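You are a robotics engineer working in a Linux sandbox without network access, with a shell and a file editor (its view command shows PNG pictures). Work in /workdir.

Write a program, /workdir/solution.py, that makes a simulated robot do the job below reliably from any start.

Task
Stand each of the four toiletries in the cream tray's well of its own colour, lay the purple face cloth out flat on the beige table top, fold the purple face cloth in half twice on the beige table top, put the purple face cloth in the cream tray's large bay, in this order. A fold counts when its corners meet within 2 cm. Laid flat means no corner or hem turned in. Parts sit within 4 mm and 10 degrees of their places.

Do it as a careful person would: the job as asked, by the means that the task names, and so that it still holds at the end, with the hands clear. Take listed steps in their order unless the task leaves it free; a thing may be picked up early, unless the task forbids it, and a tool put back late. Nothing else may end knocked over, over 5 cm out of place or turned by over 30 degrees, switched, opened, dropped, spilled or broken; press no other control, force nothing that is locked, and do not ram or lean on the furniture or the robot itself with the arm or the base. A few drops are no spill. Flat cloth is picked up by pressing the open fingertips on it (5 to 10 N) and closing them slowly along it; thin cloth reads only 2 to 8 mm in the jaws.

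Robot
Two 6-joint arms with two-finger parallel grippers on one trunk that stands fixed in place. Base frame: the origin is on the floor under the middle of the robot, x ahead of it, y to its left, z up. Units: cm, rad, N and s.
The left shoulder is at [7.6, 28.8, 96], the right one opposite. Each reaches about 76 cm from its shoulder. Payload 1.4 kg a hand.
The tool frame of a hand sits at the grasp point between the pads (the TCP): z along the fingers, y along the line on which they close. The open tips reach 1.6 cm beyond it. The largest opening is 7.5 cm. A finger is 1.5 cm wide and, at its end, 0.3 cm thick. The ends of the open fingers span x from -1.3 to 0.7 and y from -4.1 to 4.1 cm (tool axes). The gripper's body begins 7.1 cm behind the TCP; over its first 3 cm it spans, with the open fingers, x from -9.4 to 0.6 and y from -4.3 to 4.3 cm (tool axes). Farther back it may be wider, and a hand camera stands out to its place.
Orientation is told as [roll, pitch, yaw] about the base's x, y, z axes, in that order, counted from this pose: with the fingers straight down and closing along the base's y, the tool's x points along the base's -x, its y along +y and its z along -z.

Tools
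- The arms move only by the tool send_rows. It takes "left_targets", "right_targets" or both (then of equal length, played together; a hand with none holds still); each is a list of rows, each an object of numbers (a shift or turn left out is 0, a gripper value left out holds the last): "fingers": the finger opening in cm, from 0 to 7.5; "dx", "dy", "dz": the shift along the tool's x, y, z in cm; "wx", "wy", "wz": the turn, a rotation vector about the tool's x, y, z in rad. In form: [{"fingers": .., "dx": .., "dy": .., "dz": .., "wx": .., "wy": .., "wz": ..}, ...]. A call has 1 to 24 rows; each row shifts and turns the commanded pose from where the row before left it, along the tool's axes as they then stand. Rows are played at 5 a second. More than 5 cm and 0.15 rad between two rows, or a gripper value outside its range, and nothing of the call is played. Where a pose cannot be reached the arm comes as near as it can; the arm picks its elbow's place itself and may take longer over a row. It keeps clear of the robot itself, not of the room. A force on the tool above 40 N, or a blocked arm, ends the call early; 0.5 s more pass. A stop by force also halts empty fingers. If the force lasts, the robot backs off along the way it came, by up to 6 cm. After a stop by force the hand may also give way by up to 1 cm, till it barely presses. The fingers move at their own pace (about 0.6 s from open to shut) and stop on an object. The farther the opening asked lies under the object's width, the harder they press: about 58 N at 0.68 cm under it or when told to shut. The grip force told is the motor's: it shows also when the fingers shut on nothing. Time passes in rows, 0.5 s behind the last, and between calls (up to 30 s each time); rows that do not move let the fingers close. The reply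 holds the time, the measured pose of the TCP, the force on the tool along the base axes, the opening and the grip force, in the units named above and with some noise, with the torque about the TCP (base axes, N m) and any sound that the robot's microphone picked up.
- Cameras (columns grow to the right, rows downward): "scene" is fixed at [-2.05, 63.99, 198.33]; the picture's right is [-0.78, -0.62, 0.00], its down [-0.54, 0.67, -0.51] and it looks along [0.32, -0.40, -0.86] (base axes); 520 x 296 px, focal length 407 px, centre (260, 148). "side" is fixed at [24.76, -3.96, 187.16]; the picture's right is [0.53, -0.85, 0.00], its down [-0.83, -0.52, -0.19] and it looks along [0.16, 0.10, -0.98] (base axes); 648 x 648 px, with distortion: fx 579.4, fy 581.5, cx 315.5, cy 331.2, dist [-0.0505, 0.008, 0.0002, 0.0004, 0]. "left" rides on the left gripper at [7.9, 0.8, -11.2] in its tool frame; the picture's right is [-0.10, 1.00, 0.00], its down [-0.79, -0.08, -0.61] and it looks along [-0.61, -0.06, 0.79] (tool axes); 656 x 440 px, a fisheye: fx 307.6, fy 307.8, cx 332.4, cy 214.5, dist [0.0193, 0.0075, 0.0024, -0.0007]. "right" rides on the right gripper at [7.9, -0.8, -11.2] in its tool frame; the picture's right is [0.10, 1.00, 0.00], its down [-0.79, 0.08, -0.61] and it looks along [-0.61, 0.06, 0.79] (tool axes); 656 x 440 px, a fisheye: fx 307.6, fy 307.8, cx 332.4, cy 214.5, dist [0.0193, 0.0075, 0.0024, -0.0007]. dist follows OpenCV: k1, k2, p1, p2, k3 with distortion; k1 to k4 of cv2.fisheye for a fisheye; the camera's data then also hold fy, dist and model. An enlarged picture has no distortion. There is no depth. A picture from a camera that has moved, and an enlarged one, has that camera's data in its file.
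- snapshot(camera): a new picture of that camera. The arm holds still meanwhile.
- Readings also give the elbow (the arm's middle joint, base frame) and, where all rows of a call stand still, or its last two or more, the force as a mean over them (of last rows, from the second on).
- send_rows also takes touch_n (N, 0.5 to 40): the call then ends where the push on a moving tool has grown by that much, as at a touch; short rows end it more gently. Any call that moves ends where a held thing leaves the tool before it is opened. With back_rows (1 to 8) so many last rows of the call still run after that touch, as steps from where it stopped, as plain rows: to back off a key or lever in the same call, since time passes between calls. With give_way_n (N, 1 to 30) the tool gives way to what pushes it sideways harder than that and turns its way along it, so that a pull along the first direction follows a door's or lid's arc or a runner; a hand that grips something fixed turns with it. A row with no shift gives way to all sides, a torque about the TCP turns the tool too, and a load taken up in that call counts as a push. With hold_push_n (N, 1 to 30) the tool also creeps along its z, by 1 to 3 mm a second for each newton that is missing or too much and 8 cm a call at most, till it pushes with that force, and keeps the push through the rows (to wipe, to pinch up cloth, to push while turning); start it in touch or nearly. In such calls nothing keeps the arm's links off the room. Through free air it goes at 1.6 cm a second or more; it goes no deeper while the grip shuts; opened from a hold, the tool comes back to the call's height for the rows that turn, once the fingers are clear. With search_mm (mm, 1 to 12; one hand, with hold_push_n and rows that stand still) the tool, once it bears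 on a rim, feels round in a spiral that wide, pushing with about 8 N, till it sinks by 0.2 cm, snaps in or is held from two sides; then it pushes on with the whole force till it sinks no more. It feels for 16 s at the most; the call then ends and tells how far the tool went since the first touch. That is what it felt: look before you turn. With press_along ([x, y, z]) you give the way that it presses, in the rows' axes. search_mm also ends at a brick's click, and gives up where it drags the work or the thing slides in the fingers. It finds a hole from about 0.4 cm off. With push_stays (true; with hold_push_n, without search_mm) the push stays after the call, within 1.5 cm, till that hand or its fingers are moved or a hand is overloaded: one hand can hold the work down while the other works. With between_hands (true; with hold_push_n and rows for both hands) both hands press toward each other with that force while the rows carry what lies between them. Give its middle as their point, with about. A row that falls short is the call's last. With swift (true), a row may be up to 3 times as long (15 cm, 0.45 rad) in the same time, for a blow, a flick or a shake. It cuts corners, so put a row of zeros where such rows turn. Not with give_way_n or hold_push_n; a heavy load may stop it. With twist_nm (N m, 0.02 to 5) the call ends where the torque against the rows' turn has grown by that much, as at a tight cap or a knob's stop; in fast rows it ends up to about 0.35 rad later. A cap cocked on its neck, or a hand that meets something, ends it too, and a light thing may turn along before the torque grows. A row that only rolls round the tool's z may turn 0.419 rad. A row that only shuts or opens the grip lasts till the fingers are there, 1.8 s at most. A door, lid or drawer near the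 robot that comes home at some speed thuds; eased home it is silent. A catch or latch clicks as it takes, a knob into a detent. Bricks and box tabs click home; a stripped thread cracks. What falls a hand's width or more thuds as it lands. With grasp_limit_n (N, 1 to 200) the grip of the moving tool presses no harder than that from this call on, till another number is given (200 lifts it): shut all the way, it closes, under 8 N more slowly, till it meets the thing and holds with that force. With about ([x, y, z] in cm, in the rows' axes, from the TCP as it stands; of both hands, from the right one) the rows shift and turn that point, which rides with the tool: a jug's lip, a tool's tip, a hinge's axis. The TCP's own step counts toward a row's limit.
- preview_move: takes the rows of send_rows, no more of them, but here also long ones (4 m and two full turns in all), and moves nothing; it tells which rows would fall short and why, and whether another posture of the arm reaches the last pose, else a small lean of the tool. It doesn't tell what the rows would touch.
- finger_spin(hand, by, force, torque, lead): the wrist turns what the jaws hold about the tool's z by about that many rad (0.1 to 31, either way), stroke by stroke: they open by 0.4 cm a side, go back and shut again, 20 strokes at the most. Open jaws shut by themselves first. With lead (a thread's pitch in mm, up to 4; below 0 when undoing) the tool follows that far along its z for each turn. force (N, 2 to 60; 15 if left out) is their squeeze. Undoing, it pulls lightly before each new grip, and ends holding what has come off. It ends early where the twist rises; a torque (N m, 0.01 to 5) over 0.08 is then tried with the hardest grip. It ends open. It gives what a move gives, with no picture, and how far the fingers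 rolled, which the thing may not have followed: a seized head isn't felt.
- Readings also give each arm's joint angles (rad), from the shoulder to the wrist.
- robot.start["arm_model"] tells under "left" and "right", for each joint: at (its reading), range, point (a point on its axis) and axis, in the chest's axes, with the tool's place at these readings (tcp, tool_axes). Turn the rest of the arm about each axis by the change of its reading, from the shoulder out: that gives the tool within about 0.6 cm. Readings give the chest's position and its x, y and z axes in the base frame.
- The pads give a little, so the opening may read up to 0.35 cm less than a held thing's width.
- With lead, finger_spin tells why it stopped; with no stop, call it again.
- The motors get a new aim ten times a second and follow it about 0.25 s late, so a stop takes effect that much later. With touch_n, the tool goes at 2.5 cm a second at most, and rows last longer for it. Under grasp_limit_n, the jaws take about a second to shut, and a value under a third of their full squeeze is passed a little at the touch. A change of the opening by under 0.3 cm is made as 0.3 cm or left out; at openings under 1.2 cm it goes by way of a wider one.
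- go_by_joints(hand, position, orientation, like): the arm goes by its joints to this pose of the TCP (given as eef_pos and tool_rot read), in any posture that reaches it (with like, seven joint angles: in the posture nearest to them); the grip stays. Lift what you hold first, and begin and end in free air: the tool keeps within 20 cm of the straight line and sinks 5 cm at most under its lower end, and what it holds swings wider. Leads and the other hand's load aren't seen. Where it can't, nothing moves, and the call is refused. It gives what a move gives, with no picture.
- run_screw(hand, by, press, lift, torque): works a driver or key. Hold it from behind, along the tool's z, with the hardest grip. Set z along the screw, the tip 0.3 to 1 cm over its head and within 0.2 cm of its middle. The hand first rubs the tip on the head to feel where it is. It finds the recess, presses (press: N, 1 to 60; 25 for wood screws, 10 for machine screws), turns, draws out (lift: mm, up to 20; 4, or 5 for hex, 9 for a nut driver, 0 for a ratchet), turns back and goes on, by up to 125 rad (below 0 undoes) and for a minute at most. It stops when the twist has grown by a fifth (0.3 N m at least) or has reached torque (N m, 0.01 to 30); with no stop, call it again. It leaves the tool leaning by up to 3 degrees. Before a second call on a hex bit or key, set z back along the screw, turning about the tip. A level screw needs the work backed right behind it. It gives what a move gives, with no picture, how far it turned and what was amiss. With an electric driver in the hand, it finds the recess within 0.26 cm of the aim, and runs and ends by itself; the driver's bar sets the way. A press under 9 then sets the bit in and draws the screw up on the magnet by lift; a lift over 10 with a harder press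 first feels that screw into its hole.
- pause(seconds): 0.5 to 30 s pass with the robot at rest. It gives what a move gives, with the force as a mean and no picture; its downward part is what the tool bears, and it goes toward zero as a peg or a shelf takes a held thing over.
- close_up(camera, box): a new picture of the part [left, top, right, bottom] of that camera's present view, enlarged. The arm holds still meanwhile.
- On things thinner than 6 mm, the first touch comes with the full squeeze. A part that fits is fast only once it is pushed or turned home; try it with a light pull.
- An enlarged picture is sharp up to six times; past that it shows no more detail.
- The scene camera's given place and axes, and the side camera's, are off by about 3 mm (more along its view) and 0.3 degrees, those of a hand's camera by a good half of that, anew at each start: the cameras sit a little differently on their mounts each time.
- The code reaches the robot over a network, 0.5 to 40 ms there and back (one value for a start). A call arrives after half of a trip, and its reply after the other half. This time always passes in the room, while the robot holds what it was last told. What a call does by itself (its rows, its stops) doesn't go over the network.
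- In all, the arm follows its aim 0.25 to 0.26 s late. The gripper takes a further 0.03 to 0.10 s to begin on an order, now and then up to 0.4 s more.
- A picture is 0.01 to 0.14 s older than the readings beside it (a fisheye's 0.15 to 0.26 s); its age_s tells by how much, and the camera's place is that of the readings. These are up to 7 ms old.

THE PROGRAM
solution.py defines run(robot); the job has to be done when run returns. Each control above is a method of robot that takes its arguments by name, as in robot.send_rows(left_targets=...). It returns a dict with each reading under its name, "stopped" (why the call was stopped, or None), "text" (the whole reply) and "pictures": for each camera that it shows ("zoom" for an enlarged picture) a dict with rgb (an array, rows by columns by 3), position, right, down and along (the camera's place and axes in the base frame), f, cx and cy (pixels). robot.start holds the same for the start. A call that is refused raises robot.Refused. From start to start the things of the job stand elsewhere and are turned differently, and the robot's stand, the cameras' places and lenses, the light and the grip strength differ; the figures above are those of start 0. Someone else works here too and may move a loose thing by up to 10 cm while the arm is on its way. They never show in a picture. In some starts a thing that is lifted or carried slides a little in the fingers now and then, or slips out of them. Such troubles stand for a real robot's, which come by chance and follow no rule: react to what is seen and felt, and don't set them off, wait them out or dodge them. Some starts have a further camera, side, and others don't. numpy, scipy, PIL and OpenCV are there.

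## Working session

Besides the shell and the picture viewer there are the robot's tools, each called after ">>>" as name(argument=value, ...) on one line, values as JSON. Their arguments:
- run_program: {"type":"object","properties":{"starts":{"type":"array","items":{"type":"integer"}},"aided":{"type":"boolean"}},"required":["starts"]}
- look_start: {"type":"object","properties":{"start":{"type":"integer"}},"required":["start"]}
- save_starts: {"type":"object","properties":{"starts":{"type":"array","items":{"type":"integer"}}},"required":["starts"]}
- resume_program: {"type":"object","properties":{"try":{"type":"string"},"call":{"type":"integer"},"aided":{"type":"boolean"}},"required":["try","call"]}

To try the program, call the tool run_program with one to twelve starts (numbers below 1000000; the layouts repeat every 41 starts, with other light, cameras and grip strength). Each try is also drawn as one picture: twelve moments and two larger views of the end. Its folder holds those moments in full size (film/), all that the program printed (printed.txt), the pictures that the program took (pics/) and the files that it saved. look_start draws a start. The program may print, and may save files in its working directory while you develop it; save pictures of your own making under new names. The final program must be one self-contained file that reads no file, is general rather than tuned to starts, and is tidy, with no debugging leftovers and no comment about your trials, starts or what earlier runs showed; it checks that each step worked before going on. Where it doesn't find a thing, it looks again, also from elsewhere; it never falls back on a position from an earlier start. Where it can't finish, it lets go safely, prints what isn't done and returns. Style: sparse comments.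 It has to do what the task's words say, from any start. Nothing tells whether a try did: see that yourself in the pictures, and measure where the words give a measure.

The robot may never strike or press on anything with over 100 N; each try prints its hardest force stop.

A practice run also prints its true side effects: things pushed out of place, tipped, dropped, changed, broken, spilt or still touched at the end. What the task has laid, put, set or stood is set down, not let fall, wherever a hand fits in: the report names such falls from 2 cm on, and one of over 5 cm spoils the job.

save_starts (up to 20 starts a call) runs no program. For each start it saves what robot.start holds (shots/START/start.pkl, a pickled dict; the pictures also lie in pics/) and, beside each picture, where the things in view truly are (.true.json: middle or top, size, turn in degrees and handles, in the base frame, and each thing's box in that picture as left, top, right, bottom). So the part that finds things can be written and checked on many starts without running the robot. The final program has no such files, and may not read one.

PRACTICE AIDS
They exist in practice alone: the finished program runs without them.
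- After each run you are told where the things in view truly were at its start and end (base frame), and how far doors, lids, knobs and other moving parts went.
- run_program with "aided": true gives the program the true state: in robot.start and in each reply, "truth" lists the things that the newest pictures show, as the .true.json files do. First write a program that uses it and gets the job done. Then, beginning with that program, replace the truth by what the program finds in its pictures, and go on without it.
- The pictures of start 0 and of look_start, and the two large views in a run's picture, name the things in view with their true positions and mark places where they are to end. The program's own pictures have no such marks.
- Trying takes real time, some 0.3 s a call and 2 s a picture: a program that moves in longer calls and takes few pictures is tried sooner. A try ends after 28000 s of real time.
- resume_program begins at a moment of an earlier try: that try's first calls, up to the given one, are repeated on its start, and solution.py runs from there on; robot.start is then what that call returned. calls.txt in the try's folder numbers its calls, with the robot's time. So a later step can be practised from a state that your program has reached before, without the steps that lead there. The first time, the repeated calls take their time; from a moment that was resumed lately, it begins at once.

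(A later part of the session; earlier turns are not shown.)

```bash
cd /workdir && cat src/i_hands.py src/j_cloth.py src/k_fold.py
```

```text
def aimed(heading, lean, yaw):
    """Fingers leaning toward `heading`, and turned about themselves to face `yaw`."""
    return tool(heading, lean) @ turn(np.asarray(heading - yaw)[..., None] * UP)


def rolled(R, inward, roll):
    """Tool axes tipped so that the fingers point `inward` by this angle."""
    return turn(-roll * lifted(left_of(inward), 0)) @ R


def yielding(arm, xy, depth):
    """How far the soft arm slides outward when it is aimed `depth` under the table top."""
    return 0.022 * depth * (norm(xy - arm.kin.base) - 20) * unit(xy - arm.kin.base)


class ClothHands:
    """Looks at the cloth, pinches it, carries it and lets it go."""
    OPEN = 3.5
    # layers: how far in they are pinned, the opening, the hand's roll before and after, the least reading of a full hold
    SCOOPS = {2: (3.0, 5.0, rad([8, 14]), 0.5), 4: (4.5, 7.0, rad([11, 18]), 0.8)}

    def __init__(self, bot):
        self.bot, self.world = bot, bot.world

    def viewpoint(self, arm, centre, aside):
        """(cost, pose) from which this hand's camera takes in the cloth about `centre`."""
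        side = np.sign(arm.kin.base[1])
        back, shift, yaw, lean = (a.ravel() for a in np.meshgrid([22, 18, 27, 33], np.array([0, 6, 13, -6]), rad([0, 20, 40, -15]), rad([20, 30])))
        yaw = -side * (yaw + 0.012 * aside)
        R = tool(yaw, lean)
        eye = centre + np.c_[-back, side * (aside + shift)]
        p = lifted(eye, 101.0) - (R @ CAMERA) * [1, 1, 0]
        cost = np.abs(back - 22 - 25 * (lean - 0.35)) / 10 + np.abs(shift) / 10 + np.abs(yaw - bearing(centre - eye) * 0.4) + lean
        cost[(arm.room(p, R, self.OPEN, elbow=0.7) < 2) | (norm(p[:, :2] - arm.kin.base) < 17)] = np.inf
        return cost.min(), (p[cost.argmin()], R[cost.argmin()])

    def observe(self, centre, z):
        """The cloth's whole outline at the height z, looked for about `centre`; None if it is not there."""
        bot, views, target = self.bot, [], centre
        for aside in (17, 22, 13):
            options = {arm: self.viewpoint(arm, target, aside) for arm in bot.arms}
            if max(cost for cost, _ in options.values()) > 2.2:
                arm = min(bot.arms, key=lambda a: norm(target - a.kin.base))
                options = {arm: self.viewpoint(arm, target, 14 - aside)}
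                if not np.isfinite(options[arm][0]):
                    options[arm] = 0, bot.lookout(arm, target, ahead=aside)
                bot.make_way(arm, options[arm][1][0])
            bot.go({arm: pose for arm, (_, pose) in options.items()}, fingers=7.5, rest=2)
            views += [bot.look(arm) for arm in options]
            outline = Outline(views, centre, z=z)
            if not outline.found:
                return None
            trace('outline', bot, outline)
            if outline.seen.mean() > 0.93:
                break
            centre = outline.centre
            target = (centre + outline.ring[~outline.seen].mean(0)) / 2
        return outline

    def pinch_axes(self, arm, xy, yaw=None):
        """(cost, tool axes) for a pinch at `xy` with both fingertips level, facing `yaw` or the reverse if possible."""
        heading = arm.heading(xy)
        wanted = heading if yaw is None else heading + wrap(yaw - heading, np.pi)
        yaws, leans = (a.ravel() for a in np.meshgrid(wanted + rad([0, -12, 12, -25, 25, -45, 45, -70, 70]), rad(np.arange(0, 41, 5))))
        R = tool(yaws, leans)
        gap = np.min([arm.room(*by_tip(lifted(xy, z), R), self.OPEN, elbow=elbow) for z, elbow in ((74.5, 1.0), (81, 0.8))], 0)
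        cost = np.where(gap > 0.1, np.abs(yaws - wanted) + leans + 0.5 / (np.clip(gap, 0.1, 1.5) + 0.3) - 0.28, np.inf)
        return cost.min(), R[cost.argmin()]

    def edge_axes(self, arm, spots, opening, roll=0.0, ignore=()):
        """(cost, level tool axes at the first spot) for each of the two ways to close across an edge
        that passes through the spots, [(xy, inward), ...]."""
        turns, leans = np.meshgrid([np.pi / 2, -np.pi / 2], rad(np.arange(0, 41, 5)))
        gap, low = 9.0, 74.5 + opening / 2 * math.sin(roll)
        for xy, inward in spots:
            R = rolled(tool(bearing(inward) + turns, leans), inward, roll)
            for z, elbow in ((low, 1.0), (81, 0.8)):
                gap = np.minimum(gap, arm.room(*by_tip(lifted(xy, z), R), opening, ignore, elbow))
        yaws = bearing(spots[0][1]) + turns
        cost = np.where(gap > 0.1, leans + 0.25 * np.abs(wrap(yaws - arm.heading(spots[0][0]))) + 0.5 / (np.clip(gap, 0.1, 1.5) + 0.3), np.inf)
        return [(cost[k, j], tool(yaws[k, j], leans[k, j])) for j, k in enumerate(cost.argmin(0)) if np.isfinite(cost[k, j])]

    def apart(self, poses):
        """The clearance between the two hands at these poses."""
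        (a, ra), (b, rb) = (arm.balls(arm.kin.inverse(p, R)[0], self.OPEN) for arm, (p, R) in poses.items())
        return (norm(a[:, None] - b) - ra[:, None] - rb).min()

    def hover(self, spots, opening=7.5):
        """Takes the hands over their spots, {arm: (xy, tool axes)}, and gives their views."""
        bot = self.bot
        goals = {arm: by_tip(lifted(xy, 81.0), R) for arm, (xy, R) in spots.items()}
        if len(goals) == 1:
            bot.make_way(*goals.keys(), *(g[0] for g in goals.values()))
        if any(arm.room(*pose, opening) < 0.5 for arm, pose in goals.items()):
            opening = self.OPEN
        bot.go(goals, fingers=opening, rest=2)
        return {arm: bot.look(arm) for arm in goals}

    def close_on(self, spots, opening=OPEN, depth=1.7):
        """Presses the open fingertips on the cloth and shuts them. Gives the hands that caught nothing."""
        bot = self.bot
        bot.play({arm: [by_tip(lifted(xy, 77.0), R)] for arm, (xy, R) in spots.items()}, step=2.5, fingers=opening, rest=1)
        bot.play({arm: [by_tip(lifted(xy, 75.2), R), by_tip(lifted(xy, 74.3), R), by_tip(lifted(xy - yielding(arm, xy, depth), TABLE_Z - depth), R)]
                  for arm, (xy, R) in spots.items()}, step=1.5, rest=1, press=True)
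        bot.grip(spots, 0.0)
        trace('pinch', bot, spots)
        return [arm for arm in spots if arm.opening < 0.08]

    def pinch(self, corners, inset=2.0):
        """Pinches the cloth at its corners, {arm: (corner, tool axes)}. Gives the corners as they were last seen."""
        bot, todo, corners = self.bot, list(corners), dict(corners)
        for attempt in range(4):
            spots = {arm: (corners[arm][0].at + inset * corners[arm][0].inward, corners[arm][1]) for arm in todo}
            if attempt:
                bot.play({arm: [by_tip(lifted(xy, 81.0), R)] for arm, (xy, R) in spots.items()}, fingers=7.5, rest=2)
            views = {arm: bot.look(arm) for arm in todo} if attempt else self.hover(spots)
            for arm, view in views.items():
                old, R = corners[arm]
                close = Outline([view], old.at, 16)
                corner = close.nearest(old.at, 3.0) if close.found else None
                trace('close', bot, arm, close, old, corner)
                if corner is None and not (close.found and norm(close.ring - old.at).min() < 1.5):
                    raise Trouble('the cloth has shifted')
                corners[arm] = corner or old, R
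                spots[arm] = corners[arm][0].at + (inset + 0.4 * attempt) * corners[arm][0].inward, R
            todo = self.close_on(spots)
            if not todo:
                return {arm: corner for arm, (corner, _) in corners.items()}
        raise Trouble('the fingers catch no cloth')

    def scoop(self, arm, edge, inward, R, layers):
        """Takes hold of all layers at a hem: one finger pins them while the other comes in along the table top."""
        bot, depth = self.bot, 1.5
        pin, opening, rolls, least = self.SCOOPS[layers]
        view = self.hover({arm: (edge + (pin - opening / 2) * inward, rolled(R, inward, rolls[0]))})[arm]
        shift = hem_shift(view, edge, inward)
        if shift is None:
            raise Trouble('the cloth has shifted')
        xy = edge + (shift + pin - opening / 2) * inward

        def pose(xy, z, share):
            roll = rolls[0] + share * (rolls[1] - rolls[0])
            return by_tip(lifted(xy, z + max(opening * (1 - share), 1) / 2 * math.sin(roll)), rolled(R, inward, roll))

        bot.play({arm: [pose(xy, 78.2, 0)]}, step=2.5, fingers=opening, rest=1)
        aim = xy - yielding(arm, xy, depth)
        bot.play({arm: [pose(xy, 75.4, 0), pose(xy, 74.4, 0), pose(aim, TABLE_Z - depth, 0)]}, step=1.5, rest=1, press=True)
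        for share, rest in ((0.5, 1), (1.0, 2)):
            way = [pose(aim + inward * share * opening / 2, TABLE_Z - depth, share)]
            bot.play({arm: way}, step=2.5, fingers=opening * (1 - share), rest=rest, press=True)
        trace('scoop', bot, arm, shift, R)
        if arm.opening < least:
            raise Trouble('the fingers did not get all layers')

    def reaching(self, arm, tip, yaw):
        """The pose with the fingertips at `tip`, facing `yaw`, that leans the least; None if there is none."""
        heading, leans = arm.heading(tip), np.arange(0, 1.0, 0.03)
        p, R = by_tip(tip, aimed(heading, leans, heading + np.clip(wrap(yaw - heading), -1.85, 1.85)))
        q, margin = arm.kin.inverse(p, R)
        good = (margin > 0.16) & (q[:, 2] > (0.95 if tip[2] < 80 else 0.8))
        return (p[good.argmax()], R[good.argmax()]) if good.any() else None

    def carrying(self, arm, tip, yaw):
        pose = self.reaching(arm, np.asarray(tip, float), yaw)
        if pose is None:
            raise Trouble(f'the {arm.name} hand does not reach that far')
        return pose

    def carry(self, ways, step=2.5, rest=0):
        """Moves hands that hold cloth through their poses, {arm: [pose, ...]}."""
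        for _ in range(4):
            if self.bot.play(ways, step=step, rest=rest, press=True) or any(arm.opening < 0.08 for arm in ways):
                break
            if self.bot.forced:
                raise Trouble(f'stopped with the cloth: {self.bot.stopped}')
            done = min(np.argmin([norm(p - arm.pose[0]) for p, _ in way]) for arm, way in ways.items())
            ways = {arm: way[min(done + ('short' in self.bot.stopped), len(way) - 1):] for arm, way in ways.items()}
        if any(arm.opening < 0.08 for arm in ways):
            raise Trouble('the cloth has left the fingers')

    def release(self, arms):
        self.bot.grip(arms, self.OPEN)
        self.bot.rise({arm: arm.pose[0][2] + 7 for arm in arms}, step=2.5)

    def slip_out(self, arm, way, opening):
        """Lets go of a scooped hem, drawing the lower finger from under it."""
        self.bot.move(arm, arm.pose[0] + lifted(way, 0), fingers=opening, rest=2)
        self.bot.rise({arm: arm.pose[0][2] + 7}, step=2.5)

    def let_go(self):
        """Lays down whatever a failed step has left in the fingers."""
        arms = [arm for arm in self.bot.arms if arm.opening < 2.0]
        holding = [arm for arm in arms if arm.opening >= 0.08 and arm.tip[2] > 79]
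        ways = {}
        for arm in holding:
            for z in (76.0, 80.0, 88.0):
                pose = self.reaching(arm, lifted([max(arm.tip[0] - 0.4 * (arm.tip[2] - z), 31), arm.tip[1]], z), facing(arm.pose[1]))
                if pose and arm.room(*pose, self.OPEN) > 0.3:
                    ways[arm] = [pose]
                    break
        if ways:
            self.bot.play(ways, step=2.5)
        if arms:
            self.release(arms)


def best_place(bot, red):
    """(room, middle) of the best place for the flat cloth, with the red tray at the pose `red`."""
    world, half = bot.world, CLOTH_SIDE / 2
    middles = np.stack(np.mgrid[42.5:52:1.0, -20:22:0.5], -1).reshape(-1, 2)
    edge = middles[:, None] + sides([half, half], 13, 0)[0]
    gaps = [world.on_table(edge) - 0.5, world.from_leaflet(edge) - 0.5, box_distance(within(world.pose('kit'), edge), KIT_HALF)]
    if red is not None:
        gaps.append(box_distance(within(red, edge), RED_HALF))
    room = np.min(gaps, (0, 2))
    reach = np.max([norm(middles + [half - 1.3, np.sign(arm.kin.base[1]) * (half - 1.3)] - arm.kin.base) for arm in bot.arms], 0)
    score = np.minimum(room, 3.5) + 0.1 * np.minimum(room, 7) - 0.05 * reach - np.maximum(reach - 58, 0) - 0.1 * np.abs(middles[:, 0] - 44.5)
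    return room[score.argmax()], middles[score.argmax()]


class Flattener:
    """Works the cloth toward lying flat at its place, one move at a time."""

    def __init__(self, hands):
        self.hands, self.bot = hands, hands.bot
        self.held_at = self.own_corners = np.zeros((0, 2))

    def worth(self, corner):
        fresh = norm(self.held_at - corner.at).min(initial=9) > 4
        own = norm(self.own_corners - corner.at).min(initial=9) < 5
        return corner.squareness * (1 if fresh else 0.7) + 0.25 * fresh * (corner.angle < 2.2) + 0.6 * own

    def pair_worth(self, a, b):
        """How likely the cloth is to hang flat when held at these two corners."""
        span = norm(a.at - b.at)
        straight = min(max((run for run, edge in zip(c.runs, c.edges) if edge @ (o.at - c.at) > 0.95 * span), default=0) for c, o in ((a, b), (b, a)))
        return self.worth(a) + self.worth(b) + 0.4 * min(straight / span, 1) - 0.15 * max(span - CLOTH_SIDE - 1.5, 0)

    def best_pair(self, outline):
        """The two corners to lift the cloth by, {arm: (corner, tool axes)}; None if it has to be drawn over first."""
        hands, left, right = self.hands, self.bot.left, self.bot.right
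        pairs = sorted(((self.pair_worth(a, b), a, b) for a, b in itertools.permutations(outline.corners, 2)
                        if a.at[1] > b.at[1] and norm(a.at - b.at) > 10), key=lambda p: -p[0])
        for worth, a, b in pairs:
            if worth < pairs[0][0] - 0.45:
                break
            spots = {arm: c.at + 2 * c.inward for arm, c in ((left, a), (right, b))}
            axes = {arm: hands.pinch_axes(arm, xy) for arm, xy in spots.items()}
            if all(np.isfinite(cost) for cost, _ in axes.values()):
                if hands.apart({arm: by_tip(lifted(spots[arm], 75), R) for arm, (_, R) in axes.items()}) > 2.0:
                    return {left: (a, axes[left][1]), right: (b, axes[right][1])}
        return None

    def draw_over(self, outline, place, high):
        """Drags the cloth by its best corner across its place, so that the rest of it trails within the other hand's reach."""
        hands, options = self.hands, []
        side = 1 if outline.centre[1] < place[1] else -1
        for corner in outline.corners:
            start = corner.at + 2 * corner.inward
            goal = np.array([np.clip(start[0], 33, 46), place[1] + side * 12])
            for arm in self.bot.arms:
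                cost, R = hands.pinch_axes(arm, start)
                if norm(goal - arm.kin.base) < 61 and (high or norm(goal - start) > 6):
                    options.append((0.3 * cost - self.worth(corner) + 0.01 * start[0], corner, arm, R, goal))
        cost, corner, arm, R, goal = min(options, key=lambda o: o[0], default=[np.inf] * 5)
        if not np.isfinite(cost):
            raise Trouble('no corner of the cloth can be reached')
        self.bot.make_way(arm, corner.at, goal, place - [0, side * 12])
        hands.pinch({arm: (corner, R)})
        start, yaw = arm.tip[:2], facing(R)
        stops = [(start + (goal - start) * t, z) for t, z in zip(np.linspace(0, 1, 6), (76.5, 77.5, 77.5, 77.5, 77, 74.9))]
        if high:
            back = np.array([goal[0], place[1] - side * 8])
            stops = [(start, 80), (start, 96), ((start + back) / 2, 105)]
            stops += [(back + (goal - back) * t, z) for t, z in ((0, 107), (0.3, 94), (0.6, 83), (0.9, 77), (1, 74.9))]
        hands.carry({arm: [hands.carrying(arm, lifted(xy, z), yaw + t * wrap(arm.heading(goal) - yaw))
                           for (xy, z), t in zip(stops, np.linspace(0, 1, len(stops)))]}, step=3.0)
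        hands.release([arm])
        self.held_at, self.own_corners = np.zeros((0, 2)), goal[None] if high else np.zeros((0, 2))
        return (place + goal) / 2 if high else (outline.centre + goal - start + goal) / 2

    def spread(self, pair, place):
        """Lifts the cloth with both hands, draws it taut and lays it down with the side up that was up."""
        bot, hands, arms = self.bot, self.hands, self.bot.arms
        corners = hands.pinch(pair)
        line = bot.left.tip[:2] - bot.right.tip[:2]
        away = sum(corner.inward for corner in corners.values()) @ left_of(unit(line)) > 0.3
        span, end = norm(line), place[0] + (1 if away else -1) * (CLOTH_SIDE / 2 - 1.2)
        top = max(end - 28, 31) if away else min(end + 30, 6 + math.sqrt(56 ** 2 - (17 + abs(place[1])) ** 2))
        yaws = {arm: np.clip(facing(arm.pose[1]) + np.pi / 2 - bearing(line), -0.6, 0.6) for arm in arms}

        def through(*stops):
            return {arm: [hands.carrying(arm, [x, place[1] + np.sign(arm.kin.base[1]) * apart / 2, z], yaws[arm]) for x, z, apart in stops]
                    for arm in arms}

        middle = np.clip((bot.left.tip[0] + bot.right.tip[0]) / 2, 36, 55)
        ways = through((middle, 90, span - 1), ((middle + top) / 2, 100, span - 1), (top, 108, span - 1))
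        hands.carry({arm: [hands.carrying(arm, arm.tip + 4 * UP, facing(arm.pose[1]))] + way for arm, way in ways.items()}, 3.0, 1)
        for span in np.arange(min(span + 1, 42), 43, 2.0):
            hands.carry(through((top, 108, span)), rest=1)
            taut = norm(bot.left.tip - bot.right.tip)
            trace('stretch', bot, span, taut, away)
            if span - taut > 1.3:
                break
        stops = ((-0.03, 106), (0.33, 90), (0.7, 79.5), (0.96, 76), (1, 74.9))
        hands.carry(through(*((top + t * (end - top), z, taut + 0.2) for t, z in stops)), rest=1)
        self.held_at, self.own_corners = np.array([arm.tip[:2] for arm in arms]), np.zeros((0, 2))
        hands.release(arms)
        return place

    def advance(self, outline, place, stacked):
        """Makes the next move, and tells where the cloth should lie after it."""
        pair = None if stacked else self.best_pair(outline)
        return self.spread(pair, place) if pair else self.draw_over(outline, place, stacked)


def near_and_far(corners):
    """A rectangle's corners as [[near left, near right], [far left, far right]]."""
    pairs = corners[np.argsort(corners[:, 0])].reshape(2, 2, 2)
    return np.array([pair[np.argsort(-pair[:, 1])] for pair in pairs])


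class Folder:
    """Folds the flat cloth toward the robot, then sideways, and carries it to the bay."""
    BIAS = 0.0

    def __init__(self, hands):
        self.hands, self.bot, self.world = hands, hands.bot, hands.world

    def arc(self, starts, ends, stops, rest=1):
        """Carries pinched cloth, {arm: (xy, yaw)}, along an arch given as (share of the way, height)."""
        self.hands.carry({arm: [self.hands.carrying(arm, lifted(xy + t * (ends[arm] - xy), z), yaw) for t, z in stops]
                          for arm, (xy, yaw) in starts.items()}, rest=rest)

    def first_fold_grips(self, outline):
        """The far corners with a hand each, {arm: (corner, tool axes)}; None if the cloth lies unhandily."""
        near, far = near_and_far(outline.box()[0])
        ahead, grips = unit((far - near).sum(0)), {}
        for arm, start, end, side in zip(self.bot.arms, far, near, (1, -1)):
            corner = outline.nearest(start, 2.0)
            if corner is None or abs(bearing(ahead)) > 0.4:
                return None
            cost, R = self.hands.pinch_axes(arm, corner.at + 1.6 * corner.inward, bearing(ahead) - side * np.pi / 4)
            last = self.hands.reaching(arm, lifted(end + 2.5 * ahead - 1.3 * side * left_of(ahead), 76), facing(R))
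            if not np.isfinite(cost) or last is None or arm.room(*last, self.hands.OPEN) < 0.1:
                return None
            grips[arm] = corner, R
        return grips if self.second_fold_plans(np.r_[near, (near + far) / 2]) else None

    def first_fold(self, outline, grips):
        bot, hands = self.bot, self.hands
        near, far = near_and_far(outline.box()[0])
        ahead = unit((far - near).sum(0))
        bias = self.BIAS * self.second_fold_plans(np.r_[near, (near + far) / 2])[0][3]
        hands.pinch(grips, 1.6)
        starts = {arm: (arm.tip[:2], facing(arm.pose[1])) for arm in bot.arms}
        ends = {arm: end + 2.5 * ahead - 1.3 * side * left_of(ahead) + bias for arm, end, side in zip(bot.arms, near, (1, -1))}
        self.arc(starts, ends, ((0.05, 77), (0.2, 81), (0.4, 84.5), (0.55, 85), (0.7, 83)), rest=2)
        for arm, end in zip(bot.arms, near):
            close = Outline([bot.look(arm)], end, 12)
            corner = close.nearest(end, 3.0) if close.found else None
            trace('under', bot, arm, close, end, corner)
            if corner and corner.squareness > 0.35:
                ends[arm] = ends[arm] + corner.at - end
        self.arc(starts, ends, ((0.85, 79.5), (0.95, 77.3), (1.0, 76)))
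        trace('laid', bot, ends)
        hands.release(bot.arms)
        return near

    def second_fold_plans(self, corners):
        """(cost, arm, middle of the hem to lift, way to the other hem, that hem's corners, tool axes), the best first."""
        hands, plans = self.hands, []
        ends = near_and_far(corners).transpose(1, 0, 2)
        pin, opening, rolls, _ = hands.SCOOPS[2]
        for arm, (start, end) in itertools.product(self.bot.arms, (ends, ends[::-1])):
            edge, way = start.mean(0), unit((end - start).sum(0))
            for cost, R in hands.edge_axes(arm, [(edge + (pin - opening / 2) * way, way)], opening, rolls[0]):
                last = hands.reaching(arm, lifted(end.mean(0) - way, 76.8), facing(R))
                if last and math.cos(facing(R)) > 0 and arm.room(*last, 6.0) > 0.2:
                    stowing = self.stow_plans(np.r_[end, ((start + end) / 2)[::-1]], end[0])
                    if stowing:
                        plans.append((cost + math.acos(min(-last[1][2, 2], 1)) + 0.5 * stowing[0][0], arm, edge, way, end, R))
        return sorted(plans, key=lambda plan: plan[0])

    def second_fold(self, plan):
        bot, hands = self.bot, self.hands
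        _, arm, edge, way, end, R = plan
        bot.make_way(arm, edge, end[0])
        hands.scoop(arm, edge, way, R, 2)
        starts, target = {arm: (arm.tip[:2], facing(arm.pose[1]))}, end.mean(0)
        self.arc(starts, {arm: target - 4 * way}, ((0.05, 77.5), (0.2, 82), (0.4, 85), (0.55, 85), (0.7, 83)), rest=2)
        view = bot.look(arm)
        close = Outline([view], end[0], 12)
        corner = close.nearest(end[0], 3.0) if close.found else None
        trace('under', bot, arm, close, end[0], corner)
        if corner and corner.squareness > 0.35:
            target = target + corner.at - end[0]
        self.arc(starts, {arm: target - 4 * way}, ((0.85, 80), (0.95, 77.8), (1, 76.8)))
        trace('laid', bot, {arm: target - 4 * way})
        hands.slip_out(arm, 3 * way, 6.0)
        return end[:1]

    def stow_plans(self, corners, open_corner):
        """(cost, arm, place on a hem, inward, tool axes, where the fingertips end, inward there), the best first."""
        hands, kit, plans = self.hands, self.world.pose('kit'), []
        pin, opening, rolls, _ = hands.SCOOPS[4]
        k, centre, bay = norm(corners - open_corner).argmin(), corners.mean(0), placed(kit, [BAY_X, 0])
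        for arm, j in itertools.product(self.bot.arms, (k - 1, (k + 1) % 4)):
            if norm(bay - arm.kin.base) > 66:
                continue
            along = unit(corners[j] - corners[k])
            edge = corners[k] + 6.5 * along
            inward = left_of(along) * np.sign(left_of(along) @ (centre - edge))
            aside = (centre - edge) @ left_of(inward)
            for cost, R in hands.edge_axes(arm, [(edge + (pin - opening / 2) * inward, inward)], opening, rolls[0]):
                for quarter in range(4):
                    body = toward(kit[2] + quarter * np.pi / 2)
                    yaw, end = facing(R) + bearing(body) - bearing(inward), bay - 2.8 * body - aside * left_of(body)
                    if abs(wrap(yaw - arm.heading(end))) > 1.8:
                        continue
                    poses = [hands.reaching(arm, lifted(end + s * body, z), yaw) for s, z in ((-2.5, 76), (2, 78), (8, 89), (8, 99))]
                    gap = min(arm.room(*pose, wide) if pose else -1 for pose, wide in zip(poses, (6.5, 1, 1, 1)))
                    if gap > 0.2:
                        slant = math.acos(min(-poses[0][1][2, 2], 1))
                        plans.append((cost + slant + 0.5 / (min(gap, 2) + 0.3) + 0.5 * (quarter % 2 == 0), arm, edge, inward, R, end, body))
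        return sorted(plans, key=lambda plan: plan[0])

    def stow(self, plan):
        bot, hands = self.bot, self.hands
        _, arm, edge, inward, R, end, body = plan
        bot.make_way(arm, edge, end)
        hands.scoop(arm, edge, inward, R, 4)
        start, yaw = arm.tip[:2], facing(R)
        hands.carry({arm: [hands.carrying(arm, lifted(start + s * inward, z), yaw) for s, z in ((1, 78), (3, 83), (5, 90), (6, 99))]})
        start, over, kit = start + 6 * inward, end + 8 * body, self.world.pose('kit')
        first, last = wrap(yaw - arm.heading(start)), wrap(yaw + bearing(body) - bearing(inward) - arm.heading(over))
        stops = [(start + t * (over - start), first + t * (last - first)) for t in np.linspace(0, 1, 7)[1:]]
        hands.carry({arm: [hands.carrying(arm, lifted(xy, 99), arm.heading(xy) + turned) for xy, turned in stops]}, 3.0, 2)
        yaw = arm.heading(over) + last
        bot.look(arm)
        moved = self.world.pose('kit')
        end, turned = placed(moved, within(kit, end)), wrap(moved[2] - kit[2])
        body = toward(bearing(body) + turned)
        hands.carry({arm: [hands.carrying(arm, lifted(end + s * body, z), yaw + turned)
                           for s, z in ((8, 97), (8, 89), (6, 84), (3, 79.5), (1, 77), (0, 76.3))]}, 2.0, 1)
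        trace('laid', bot, {arm: end})
        hands.slip_out(arm, -2.5 * body, 6.5)
```

```bash
cd /workdir && cat src/l_job.py src/x_trace.py src/y_full.py dev/lib.py dev/fake.py dev/fakecloth.py dev/finds.py
```

```text
class RedTray:
    """Slides the emptied red tray out of the cloth's way, and back."""

    def __init__(self, hands):
        self.hands, self.bot, self.world = hands, hands.bot, hands.world
        self.home = None

    def make_room(self):
        world = self.world
        if 'red' not in world.known or best_place(self.bot, world.pose('red'))[0] > 2.5:
            return
        pose = world.pose('red')
        limit = world.pose('table')[1] - TABLE_SIZE[1] / 2 + 4.8
        goals = [np.array([pose[0], y, pose[2] - wrap(pose[2], np.pi / 2)]) for y in np.linspace(pose[1], min(limit, pose[1]), 8)]
        rooms = [min(best_place(self.bot, goal)[0], 4.0) for goal in goals]
        goal = goals[np.argmax(np.array(rooms) > max(rooms) - 0.2)]
        if max(rooms) > best_place(self.bot, pose)[0] + 0.7:
            self.home = pose if self.home is None else self.home
            self.slide(goal)

    def put_back(self):
        """True once the tray is seen where it stood."""
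        if self.home is None:
            return True
        self.bot.watch({self.bot.right: self.world.pose('red')[:2]})
        pose = self.world.pose('red')
        if norm(pose[:2] - self.home[:2]) < 1.5 and abs(wrap(pose[2] - self.home[2], np.pi / 2)) < 0.15:
            return True
        self.slide(self.home)
        return False

    def slide(self, goal):
        bot, hands, world, arm = self.bot, self.hands, self.world, self.bot.right
        pose, options = world.pose('red'), []
        goal = np.r_[goal[:2], pose[2] + wrap(goal[2] - pose[2], np.pi / 2)]
        for outward in circle(4):
            rim = outward * (RED_HALF - 0.25)
            spots = [(placed(at, rim), at[:2] - placed(at, outward)) for at in (pose, goal)]
            if min(world.on_table(xy) for xy, _ in spots) > 3:
                options += [(cost + 0.5 * spots[0][1][1], rim, R) for cost, R in hands.edge_axes(arm, spots, 3.0, ignore=['red'])]
        if not options:
            raise Trouble('the red tray cannot be gripped')
        _, rim, R = min(options, key=lambda option: option[0])
        view = hands.hover({arm: (placed(pose, rim), R)})[arm]
        seen = world.pose('red')
        if norm(seen[:2] - pose[:2]) > 2 or abs(seen[2] - pose[2]) > 0.2:
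            raise Trouble('the red tray has moved')
        xy = placed(seen, rim)
        bot.play({arm: [by_tip(lifted(xy, z), R) for z in (77.5, 75.5, 74.5)]}, step=2.0, fingers=3.0, rest=1)
        bot.grip([arm], 0.0)
        trace('rim', bot, arm.opening, arm.tip, xy, view.confirms)
        if not 0.1 < arm.opening < 1.2:
            raise Trouble('the fingers missed the red tray')
        grip, z = within(seen, arm.tip), arm.tip[2] + 0.15
        way = [by_tip(lifted(placed(at, grip), z), turn((at[2] - seen[2]) * UP) @ R) for at in np.linspace(seen, goal, 4)[1:]]
        bot.play({arm: way}, step=1.5, rest=2)
        world.put('red', goal)
        hands.release([arm])
        bot.look(arm)


class Cloth:
    """Takes the cloth from flat over the two folds into the bay, and starts over where a look shows a step has failed."""

    def __init__(self, bot, centre):
        self.bot, self.world, self.hands = bot, bot.world, ClothHands(bot)
        self.flattener, self.folder, self.tray = Flattener(self.hands), Folder(self.hands), RedTray(self.hands)
        self.centre = centre
        self.folds, self.open_corners, self.cleared = 0, np.zeros((0, 2)), 0

    def look(self):
        z = TABLE_Z + 0.3
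        outline = None if self.centre is None else self.hands.observe(self.centre, z)
        views = self.bot.scan()
        while outline is None:
            view = next(views, None)
            if view is None:
                raise Hopeless('the cloth is not found')
            glimpse = Outline([view], view.origin, 60)
            if glimpse.found:
                outline = self.hands.observe(glimpse.centre, z)
        self.centre = outline.centre
        return outline

    @staticmethod
    def folds_shown(outline):
        """How often the cloth is folded in half, if its outline is a clean rectangle of such a size; else None."""
        corners, gaps = outline.box()
        lengths = np.sort(norm(corners - np.roll(corners, 1, 0)))
        whole, half = np.abs(lengths - CLOTH_SIDE) < 1.5, np.abs(lengths - CLOTH_SIDE / 2 - 0.5) < 1.6
        trace('shape', None, lengths, gaps, outline.area / CLOTH_SIDE ** 2)
        if whole.all() and gaps.max() < 0.9 and outline.area > 0.95 * CLOTH_SIDE ** 2:
            return 0
        if half[:2].all() and whole[2:].all() and gaps.max() < 1.6:
            return 1
        return 2 if half.all() and gaps.max() < 1.8 else None

    def in_bay(self, outline):
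        local = within(self.world.pose('kit'), outline.centre) - [BAY_X, 0]
        return abs(local[0]) < 5 and abs(local[1]) < 10

    def step(self):
        """Does the next thing; True once the cloth lies folded in the bay."""
        self.hands.let_go()
        if self.cleared < 3:
            self.cleared += 1
            self.tray.make_room()
            self.cleared = 3
        outline = self.look()
        shown, corners = self.folds_shown(outline), outline.box()[0]
        if self.folds == 2 and self.in_bay(outline):
            return True
        if shown == 0:
            grips = self.folder.first_fold_grips(outline)
            if grips:
                self.folds = 1
                self.open_corners = self.folder.first_fold(outline, grips)
                self.centre = (outline.centre + self.open_corners.mean(0)) / 2
                return False
        if shown == 1 and self.folds:
            plans = self.folder.second_fold_plans(corners)
            if plans:
                self.folds = 2
                self.open_corners = self.folder.second_fold(plans[0])
                self.centre = (outline.centre + plans[0][4].mean(0)) / 2
                return False
        if shown == 2 and self.folds == 2:
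            plans = self.folder.stow_plans(corners, self.open_corners[0])
            if plans:
                self.folder.stow(plans[0])
                self.centre = placed(self.world.pose('kit'), [BAY_X, 0])
                return False
        stacked = self.folds == 2 and outline.area < 0.42 * CLOTH_SIDE ** 2
        if self.folds:
            self.flattener.own_corners, self.folds = self.open_corners, 0
        place = best_place(self.bot, self.world.pose('red') if 'red' in self.world.known else None)[1]
        self.centre = self.flattener.advance(outline, place, stacked)
        return False


def persist(step, tries):
    """Repeats a step till it reports its work done."""
    for _ in range(tries):
        try:
            if step():
                return True
        except (Trouble, ValueError, IndexError, np.linalg.LinAlgError) as trouble:
            trace('trouble', None, trouble)
        except Hopeless as reason:
            print(reason)
            break
    return False


import pickle, time, traceback
_log = open('log.txt', 'w') if __name__ != '__main__' else None
_S = dict(t=0, n=0, T={}, t0=time.time(), calls=0)
np.set_printoptions(suppress=True, linewidth=200, precision=2)
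NAMES = dict(blue='shower gel bottle', orange='shampoo bottle', pink='hand cream jar', green='deodorant stick')


def say(*a):
    _log.write('%5.1f ' % _S['t'] + ' '.join(str(round(x, 2) if isinstance(x, float) else x) for x in a) + '\n'); _log.flush()


def spy(robot):
    for name in ('send_rows', 'snapshot', 'pause', 'close_up'):
        def wrapped(_f=getattr(robot, name), **k):
            r = _f(**k); _S['calls'] += 1
            for t in r.get('truth', []): _S['T'][t['name']] = t
            _S['t'] = r.get('time_s', _S['t'])
            return r
        setattr(robot, name, wrapped)
    for t in robot.start.get('truth', []): _S['T'][t['name']] = t


def draw(o,C=None,size=300,half=24,marks=()):
    g=np.stack(np.meshgrid(np.linspace(half,-half,size),np.linspace(half,-half,size)),-1)[...,::-1]+o.centre
    im=np.zeros((size,size,3))
    for v in o.views[::-1]:
        s=v.at(v.raw,lifted(g,74.3));ok=np.isfinite(s[...,0])&((v.at(v.hidden,lifted(g,74.3))<.5)|(im.sum(2)==0));im[ok]=s[ok]
    im=im.astype(np.uint8).copy();px=lambda p:tuple(((half-(np.array(p)[:2]-o.centre))[::-1]*size/2/half).astype(int).tolist())
    for p,s in zip(o.ring[::3],o.seen[::3]):im[min(max(px(p)[1],0),size-1),min(max(px(p)[0],0),size-1)]=(0,255,0) if s else (255,0,0)
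    for c in o.corners:cv2.circle(im,px(c.at),3,(0,255,255),1);cv2.putText(im,'%.0f'%(10*c.squareness),px(c.at-3*c.inward),0,.4,(0,0,0),1)
    if C is not None:
        for i,p in enumerate(C):cv2.circle(im,px(p),2,(255,255,0),-1);cv2.putText(im,str(i),px(np.array(p[:2])+[.5,-.7]),0,.35,(255,255,0),1)
    for p in marks:cv2.drawMarker(im,px(p),(255,0,0),1,8,1)
    return im


def corners():
    return np.array(_S['T']['purple face cloth']['own_corners']) if 'purple face cloth' in _S['T'] else None


def keep(im, tag):
    _S['k'] = _S.get('k', 0) + 1
    cv2.imwrite('c%02d_%s.png' % (_S['k'], tag), np.ascontiguousarray(im[:, :, ::-1]))
    return _S['k']


def trace(kind, bot, *a):
    if kind == 'send':
        rows, reply = a
        say('  send', _S['calls'], [(m.name[0], len(r), m.pose[0].round(2).tolist(), m.opening, m.force.round().tolist()) for m, r in rows.items()], (bot.stopped or '')[:110])
    elif kind == 'look':
        arm, v = a; _S['n'] += 1; W = bot.world
        pickle.dump(dict(x=W.x, known=W.known, filled=W.filled, loose=W.loose, leaflet=W.leaflet, cov=W.cov, slack=arm.slack, calls=_S['calls'], origin=v.origin, axes=v.axes, tint=v.tint, arm=arm.name, pose=arm.pose, held=arm.held,
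                         pic=dict(rgb=cv2.imencode('.jpg', v.raw[:, :, ::-1], [1, 97])[1], f=v.focal[0], fy=v.focal[1], cx=v.centre[0], cy=v.centre[1], dist=v.dist), T=_S['T']), open('v%03d.pkl' % _S['n'], 'wb'))
        say(' look', _S['n'], arm.name, [len(g[1]) for g in v.fit.lines], v.confirms, 'kit', W.pose('kit'), 'red', W.pose('red'), 'sl', np.degrees(arm.slack).round(1), 'real', round(time.time() - _S['t0']))
    elif kind == 'load':
        arm, v, foot, axis, share = a; c = arm.held[0]; t = _S['T'].get(NAMES[c]); k = _S['T'].get('cream shower kit tray')
        seat = placed(bot.world.pose('kit'), well(c)); extra = ''
        if t and k: extra = 'true', np.array(t['centre'][:2]) - placed(np.r_[k['centre'][:2], rad(k['yaw'])], well(c)), t.get('foot_top_z'), t.get('tilt')
        say(' load', c, 'off', foot[:2] - seat, 'z', foot[2], 'tilt', np.degrees(axis[:2]), 'moved', foot - arm.load()[1], 'share', share, *extra)
    elif kind == 'outline':
        o = a[0]; k = keep(draw(o, corners()), 'o'); t = _S['T'].get('purple face cloth', {})
        pickle.dump(dict(ring=o.ring, seen=o.seen, T=t, views=list(range(_S['n'] - len(o.views) + 1, _S['n'] + 1)), centre=o.centre), open('o%02d.pkl' % k, 'wb'))
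        say('OUTLINE', k, 'seen', o.seen.mean(), 'area', o.area / CLOTH_SIDE ** 2, 'open', t.get('lies_open'), t.get('own_corners'), 'call', _S['calls'])
    elif kind == 'close':
        arm, o, old, c = a
        if o.found:
            o.centre = old.at; k = keep(draw(o, corners(), half=8, marks=[old.at]), 'n')
        say(' close', arm.name, _S.get('k'), 'shift', c and c.at - old.at, c and c.squareness, 'true', corners() is not None and norm(corners()[:, :2] - (c or old).at).min())
    elif kind == 'pinch':
        say(' PINCH', [(m.name[0], m.opening, (m.tip - lifted(xy, 0)).round(1).tolist(), m.force.round().tolist(), round(math.degrees(facing(R))), round(math.degrees(math.acos(min(1, -R[2, 2]))))) for m, (xy, R) in a[0].items()])
    elif kind == 'under':
        arm, o, end, c = a
        if o.found:
            o.centre = end; keep(draw(o, corners(), half=8, marks=[end]), 'u')
        say(' under', arm.name, _S.get('k'), 'shift', c and c.at - end, c and c.squareness, 'true', cs())
    elif kind == 'laid':
        say(' laid', [(m.name[0], (m.tip - lifted(xy, 0)).round(1).tolist()) for m, xy in a[0].items()], cs())
    elif kind == 'scoop':
        arm, shift, R = a
        say(' SCOOP', arm.name, arm.opening, 'shift', shift, 'facing', round(math.degrees(facing(R))), 'lean', round(math.degrees(math.acos(min(1, -R[2, 2])))), arm.force.round(), cs())
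    elif kind == 'trouble':
        say('TROUBLE', _S['calls'], str(a[0])[:150], '' if isinstance(a[0], Trouble) else traceback.format_exc()[-900:])
    else:
        say(kind, _S['calls'], *a)


def cs():
    c = corners()
    return None if c is None else c.round(1).tolist()


def truth_bottles():
    k = _S['T'].get('cream shower kit tray')
    return k and {c: ((np.array(_S['T'][n]['centre'][:2]) - placed(np.r_[k['centre'][:2], rad(k['yaw'])], well(c))).round(1).tolist(), _S['T'][n]['foot_top_z'][0]) for c, n in NAMES.items()}


def film(robot, centre, half=22, tag='f', cam=None):
    cam = cam or ('side' if _S.get('side', True) else 'scene')
    if cam not in _S:
        try:
            _S[cam] = robot.snapshot(camera=cam)['pictures'][cam]
        except robot.Refused:
            _S['side'] = False
            return film(robot, centre, half, tag)
    p = _S[cam]
    d = lifted(centre, 77) - p['position']; z = d @ p['along']
    u, v, s = p['cx'] + p['f'] * (d @ p['right']) / z, p['cy'] + p['f'] * (d @ p['down']) / z, p['f'] * half / z
    h, w = p['rgb'].shape[:2]
    im = robot.close_up(camera=cam, box=[int(max(u - s, 0)), int(max(v - s, 0)), int(min(u + s, w)), int(min(v + s, h))])['pictures']['zoom']['rgb']
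    k = keep(cv2.resize(im, None, fx=400 / max(im.shape), fy=400 / max(im.shape), interpolation=cv2.INTER_AREA), tag)
    say('FILM', k, {a: b for a, b in _S['T'].get('purple face cloth', {}).items() if a not in ('name', 'corners')})


def revive(robot, run, call=10 ** 9):
    import glob
    spy(robot)
    bot = Bot(robot); W = bot.world
    ds = [pickle.load(open(f, 'rb')) for f in sorted(glob.glob('/workdir/runs/%s/v*.pkl' % run))]
    d = [d for d in ds if d.get('calls', 0) <= call][-1]
    W.x, W.known, W.filled, W.loose, W.leaflet = d['x'], d['known'], d['filled'], d.get('loose', {}), d.get('leaflet')
    W.cov = d.get('cov', np.diag(np.square(([0.002] * 6 + [0.002] * 3 + [0.1] * 3) * 2 + [0.1, 0.1, 0.001] + [0.1, 0.1, 0.005] * 2)))
    for arm in bot.arms:
        arm.tint = [e['tint'] for e in ds if e['arm'] == arm.name][0]
    return bot


def run(robot):
    spy(robot)
    bot = Bot(robot)
    try:
        job = Toiletries(bot)
        persist(lambda: job.survey() or True, 2)
        say('found', job.world.loose, job.world.leaflet)
        if persist(job.step, 20):
            say('BOTTLES', _S['calls'], truth_bottles())
            cloth = Cloth(bot, np.median(job.cloth, 0) if len(job.cloth) else None)
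            print('cloth', persist(cloth.step, 12), 'tray', persist(cloth.tray.put_back, 4))
        bot.park(*bot.arms)
    except Exception:
        print(traceback.format_exc()[-600:])
    print('filled', len(bot.world.filled), _S['t'], _S['calls'], round(time.time() - _S['t0']))
import sys,glob,pickle,time
sys.path[:0]=['/workdir/dev']
from sheet import sheet
for _f in sorted(glob.glob('/workdir/src/[a-w]_*.py')): exec(compile(open(_f).read(),_f,'exec'))
np.set_printoptions(suppress=True,linewidth=220,precision=2)


def load_view(f):
    d=pickle.load(open(f,'rb'));p=dict(d['pic']);p['rgb']=cv2.imdecode(p['rgb'],1)[:,:,::-1].copy()
    p['position']=d['origin'];p['right'],p['down'],p['along']=d['axes'].T
    v=View(p,d['tint']);W=World();W.x=d['x'];W.known=d['known'];W.filled=d['filled'];W.loose=d.get('loose') or {c:(f,UP) for c,f in d.get('standing',{}).items() if c not in d['filled']};W.leaflet=d.get('leaflet')
    return v,W,d
def show(imgs,cols=3,scale=1.0,name='m'):
    imgs=[cv2.resize(np.clip(i,0,255).astype(np.uint8),None,fx=scale,fy=scale,interpolation=cv2.INTER_AREA) for i in imgs]
    h=max(i.shape[0] for i in imgs);w=max(i.shape[1] for i in imgs);rows=-(-len(imgs)//cols);o=np.zeros((rows*h,cols*w,3),np.uint8)
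    for k,i in enumerate(imgs):o[k//cols*h:k//cols*h+i.shape[0],k%cols*w:k%cols*w+i.shape[1]]=i if i.ndim==3 else i[...,None]
    cv2.imwrite('/workdir/view/%s.png'%name,o[:,:,::-1])
def draw(o,C=None,size=300,half=24,marks=()):
    g=np.stack(np.meshgrid(np.linspace(half,-half,size),np.linspace(half,-half,size)),-1)[...,::-1]+o.centre
    im=np.zeros((size,size,3))
    for v in o.views[::-1]:
        s=v.at(v.raw,lifted(g,74.3));ok=np.isfinite(s[...,0])&((v.at(v.hidden,lifted(g,74.3))<.5)|(im.sum(2)==0));im[ok]=s[ok]
    im=im.astype(np.uint8).copy();px=lambda p:tuple(((half-(np.array(p)[:2]-o.centre))[::-1]*size/2/half).astype(int).tolist())
    for p,s in zip(o.ring[::3],o.seen[::3]):im[min(max(px(p)[1],0),size-1),min(max(px(p)[0],0),size-1)]=(0,255,0) if s else (255,0,0)
    for c in o.corners:cv2.circle(im,px(c.at),3,(0,255,255),1);cv2.putText(im,'%.0f'%(10*c.squareness),px(c.at-3*c.inward),0,.4,(0,0,0),1)
    if C is not None:
        for i,p in enumerate(C):cv2.circle(im,px(p),2,(255,255,0),-1);cv2.putText(im,str(i),px(np.array(p[:2])+[.5,-.7]),0,.35,(255,255,0),1)
    for p in marks:cv2.drawMarker(im,px(p),(255,0,0),1,8,1)
    return im


def raw_view(f):
    """view with its read pose, arm with its readings, and the saved record"""
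    import re,os
    v,W,d=load_view(f);run=os.path.dirname(f);n=int(f[-7:-4])
    line=[l for l in open(run+'/log.txt') if ' look %d '%n in l][0];sl=np.radians(np.array(re.search(r'sl \[(.*?)\]',line).group(1).split(),float))
    start=pickle.load(open('/workdir/shots/%d/start.pkl'%(int(run.split('start')[1])%41),'rb'));arm=Arm(d['arm'],start,W);k=W.SLOT[d['arm']];x=W.x
    arm.slack=sl;p,R=d['pose'];arm.read_p,arm.read_R=p,R
    for _ in range(3):
        arm.read_q=arm.kin.inverse(arm.read_p,arm.read_R)[0];s,r=arm.error(arm.read_q,x[k:k+6],sl);arm.read_p,arm.read_R=p-s,r.T@R
    v.read_origin=arm.read_p+arm.read_R@(R.T@(v.origin-p)-x[k+9:k+12]);v.read_axes=arm.read_R@turn(x[k+6:k+9]).T@R.T@v.axes
    arm.held=d['held'];return v,arm,W,d
# kinematic stand-in: no pictures, world from a saved layout; for testing the planners
exec(open('/workdir/dev/lib.py').read())
def trace(*a):pass
LL=pickle.load(open('/workdir/dev/layouts.pkl','rb'))
N=dict(blue='shower gel bottle',orange='shampoo bottle',pink='hand cream jar',green='deodorant stick')
from cam0 import load as load_start
class Fake:
    class Refused(Exception):pass
    def __init__(s,k):
        s.start,s.T=load_start(k);s.r=dict(s.start);s.A={n:Arm(n,s.start,World()) for n in('left','right')};s.t=0
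    def send_rows(s,**k):
        for n,a in s.A.items():
            rows=k.get(n+'_targets')
            if not rows:continue
            assert len(rows)<=24
            a.read(s.r);p,R=a.read_p,a.read_R
            for r in rows:
                d=np.array([r.get(x,0.) for x in('dx','dy','dz')]);w=np.array([r.get(x,0.) for x in('wx','wy','wz')]);assert norm(d)<=5 and norm(w)<=.15
                p=p+R@d;R=R@turn(w)
                if 'fingers' in r:s.r[n+'_opening']=r['fingers']
            q,m=a.kin.inverse(p,R);assert m>-.02,(n,p,m)
            s.r[n+'_eef_pos']=p;s.r[n+'_tool_rot']=Rotation.from_matrix(R@DOWN).as_euler('xyz');s.r[n+'_joint angles']=np.insert(q,2,0);L=len(rows)
        s.t+=L*.2+.5;return s.r
def setup(k):
    rb=Fake(k);bot=Bot(rb);W=bot.world;l=LL[k%41];W.put('table',[*l['table'][:2],0]);W.put('kit',[*l['tray'][:2],rad(l['tray'][2])]);W.put('red',[*l['red'][:2],rad(l['red'][2])])
    W.leaflet=np.r_[l['leaf'][:2],rad(l['leaf'][2])];red=W.pose('red')
    for c,o in zip(('blue','orange','pink','green'),((4,4),(-4,4),(-4,-4),(4,-4))): W.standing[c]=lifted(placed(red,o),74.4)
    return rb,bot,l
if __name__=='__main__':
  for k in map(int,sys.argv[1:]) if sys.argv[1:] else range(41):
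    rb,bot,l=setup(k);W=bot.world;job=Toiletries(bot);job.note=lambda v:None;bot.look=lambda a:None;job.check_load=lambda *a:None;t0=time.time()
    C=np.array(l['cloth'])[:,:2];job.cloth=np.array([a+(b-a)*t for a in C for b in C for t in(0,.25,.5)])
    find_standing=lambda v,c,w,f,r:f
    g0=bot.grip
    def grip(arms,o,rest=1):
        g0(arms,o,rest)
        if rest==3: rb.r[arms[0].name+'_opening']+=.8;arms[0].opening+=.8
    bot.grip=grip;out=[]
    def trace(kind,b,*a):
        if kind=='carry':out.append(a[0][0]+a[1][0].upper()+('' if a[2] is None else str(a[2][:2].astype(int))))
    try:
        job.survey()
        for _ in range(10):
            if len(W.filled)<4: job.carry()
        bot.park(*bot.arms)
    except Trouble as e: out.append('TROUBLE '+str(e))
    print(k,' '.join(out),round(rb.t),'%.0fs'%(time.time()-t0),flush=True)
src=open('/workdir/dev/fake.py').read().split("if __name__")
exec(src[0])
class FO:
    found=True
    def __init__(s,P):
        P=np.array(P,float);s.ring=np.concatenate([np.linspace(a,b,int(norm(b-a)/.2),endpoint=False) for a,b in zip(P,np.roll(P,-1,0))]);s.seen=np.ones(len(s.ring),bool);s.centre=P.mean(0);s.area=cv2.contourArea(P.astype(np.float32))
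        s.corners=[Corner(s.ring,s.seen,norm(s.ring-p).argmin(),.2) for p in P]
    nearest=Outline.nearest;box=Outline.box
def fsetup(k):
    rb,bot,l=setup(k);W=bot.world;job=Toiletries(bot)
    for c in TOILETRIES:W.standing[c]=job.seat(c);W.filled.add(c)
    bot.look=lambda a:None
    g0=bot.grip
    def grip(arms,o,rest=1):g0(arms,o or .3,rest)
    bot.grip=grip
    bot.play({bot.left:[(np.array([26,36,98.]),tool(0.))],bot.right:[(np.array([20,-30,98.]),tool(0.))]})
    return rb,bot,l
if __name__=='__main__':
  for k in map(int,sys.argv[1:]) if sys.argv[1:] else range(41):
    rb,bot,l=fsetup(k);W=bot.world;C=np.array(l['cloth'])[:,:2];cl=Cloth(bot,C.mean(0));t0=time.time()
    room,cl.place=cl.best_place(W.pose('red'));out=['%.1f'%room]
    if room<2.5:
        red=np.r_[W.pose('red')[0],W.pose('table')[1]-61+5.5,0];W.put('red',red);room,cl.place=cl.best_place(red);out+=['%.1f'%room]
    p=cl.place
    for P in ([C[3],C[2],C[1],C[0]+[0,6]],np.array([[2,14],[-1,-14],[16,-14],[20,0]])+p,np.array([[-1,-1],[1,-1],[1,.8],[-.5,1]])*14.75+p):
        o=FO(P);Outline_=Outline
        Outline=lambda *a:o
        try:
            cl.centre=o.centre;cl.look();pair=cl.best_pair(o)
            if pair is None:cl.draw_over(o);out.append('draw')
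            else:cl.spread(pair);out.append('spread')
        except Trouble as e:out.append('TROUBLE '+str(e))
        Outline=Outline_
    print(k,p,*out,round(rb.t),'%.0fs'%(time.time()-t0),flush=True)
exec(open('/workdir/dev/lib.py').read())
NAMES = dict(blue='shower gel bottle', orange='shampoo bottle', pink='hand cream jar', green='deodorant stick')
E={c:[] for c in TOILETRIES};RES={c:[] for c in TOILETRIES}
for run in sys.argv[1:]:
  for f in sorted(glob.glob('runs/%s/v*.pkl'%run)):
    v,W,d=load_view(f);o=[]
    for c in TOILETRIES:
        t=np.array(d['T'][NAMES[c]]['centre']);t[2]-=TOILETRIES[c][1]/2
        if norm(t[:2]-d['pose'][0][:2])>4 or (d['held'] and d['held'][0]==c) or c in W.filled:continue
        v.dbg2=[0]*7
        r=find_standing(v,c,W,t,14)
        if r is not None:E[c].append(r-t);RES[c].append([np.median(v.dbg[2][v.dbg[1]&(PARTS==k)]) for k in range(4)])
        if r is None or norm((r-t)[:2])>.4:print(f[5:-4],c,None if r is None else r-t,np.round(np.array(v.dbg2,float),2))
for c in E:print(c,len(E[c]),np.std(E[c],0),np.mean(E[c],0),np.nanmean(RES[c],0))
```

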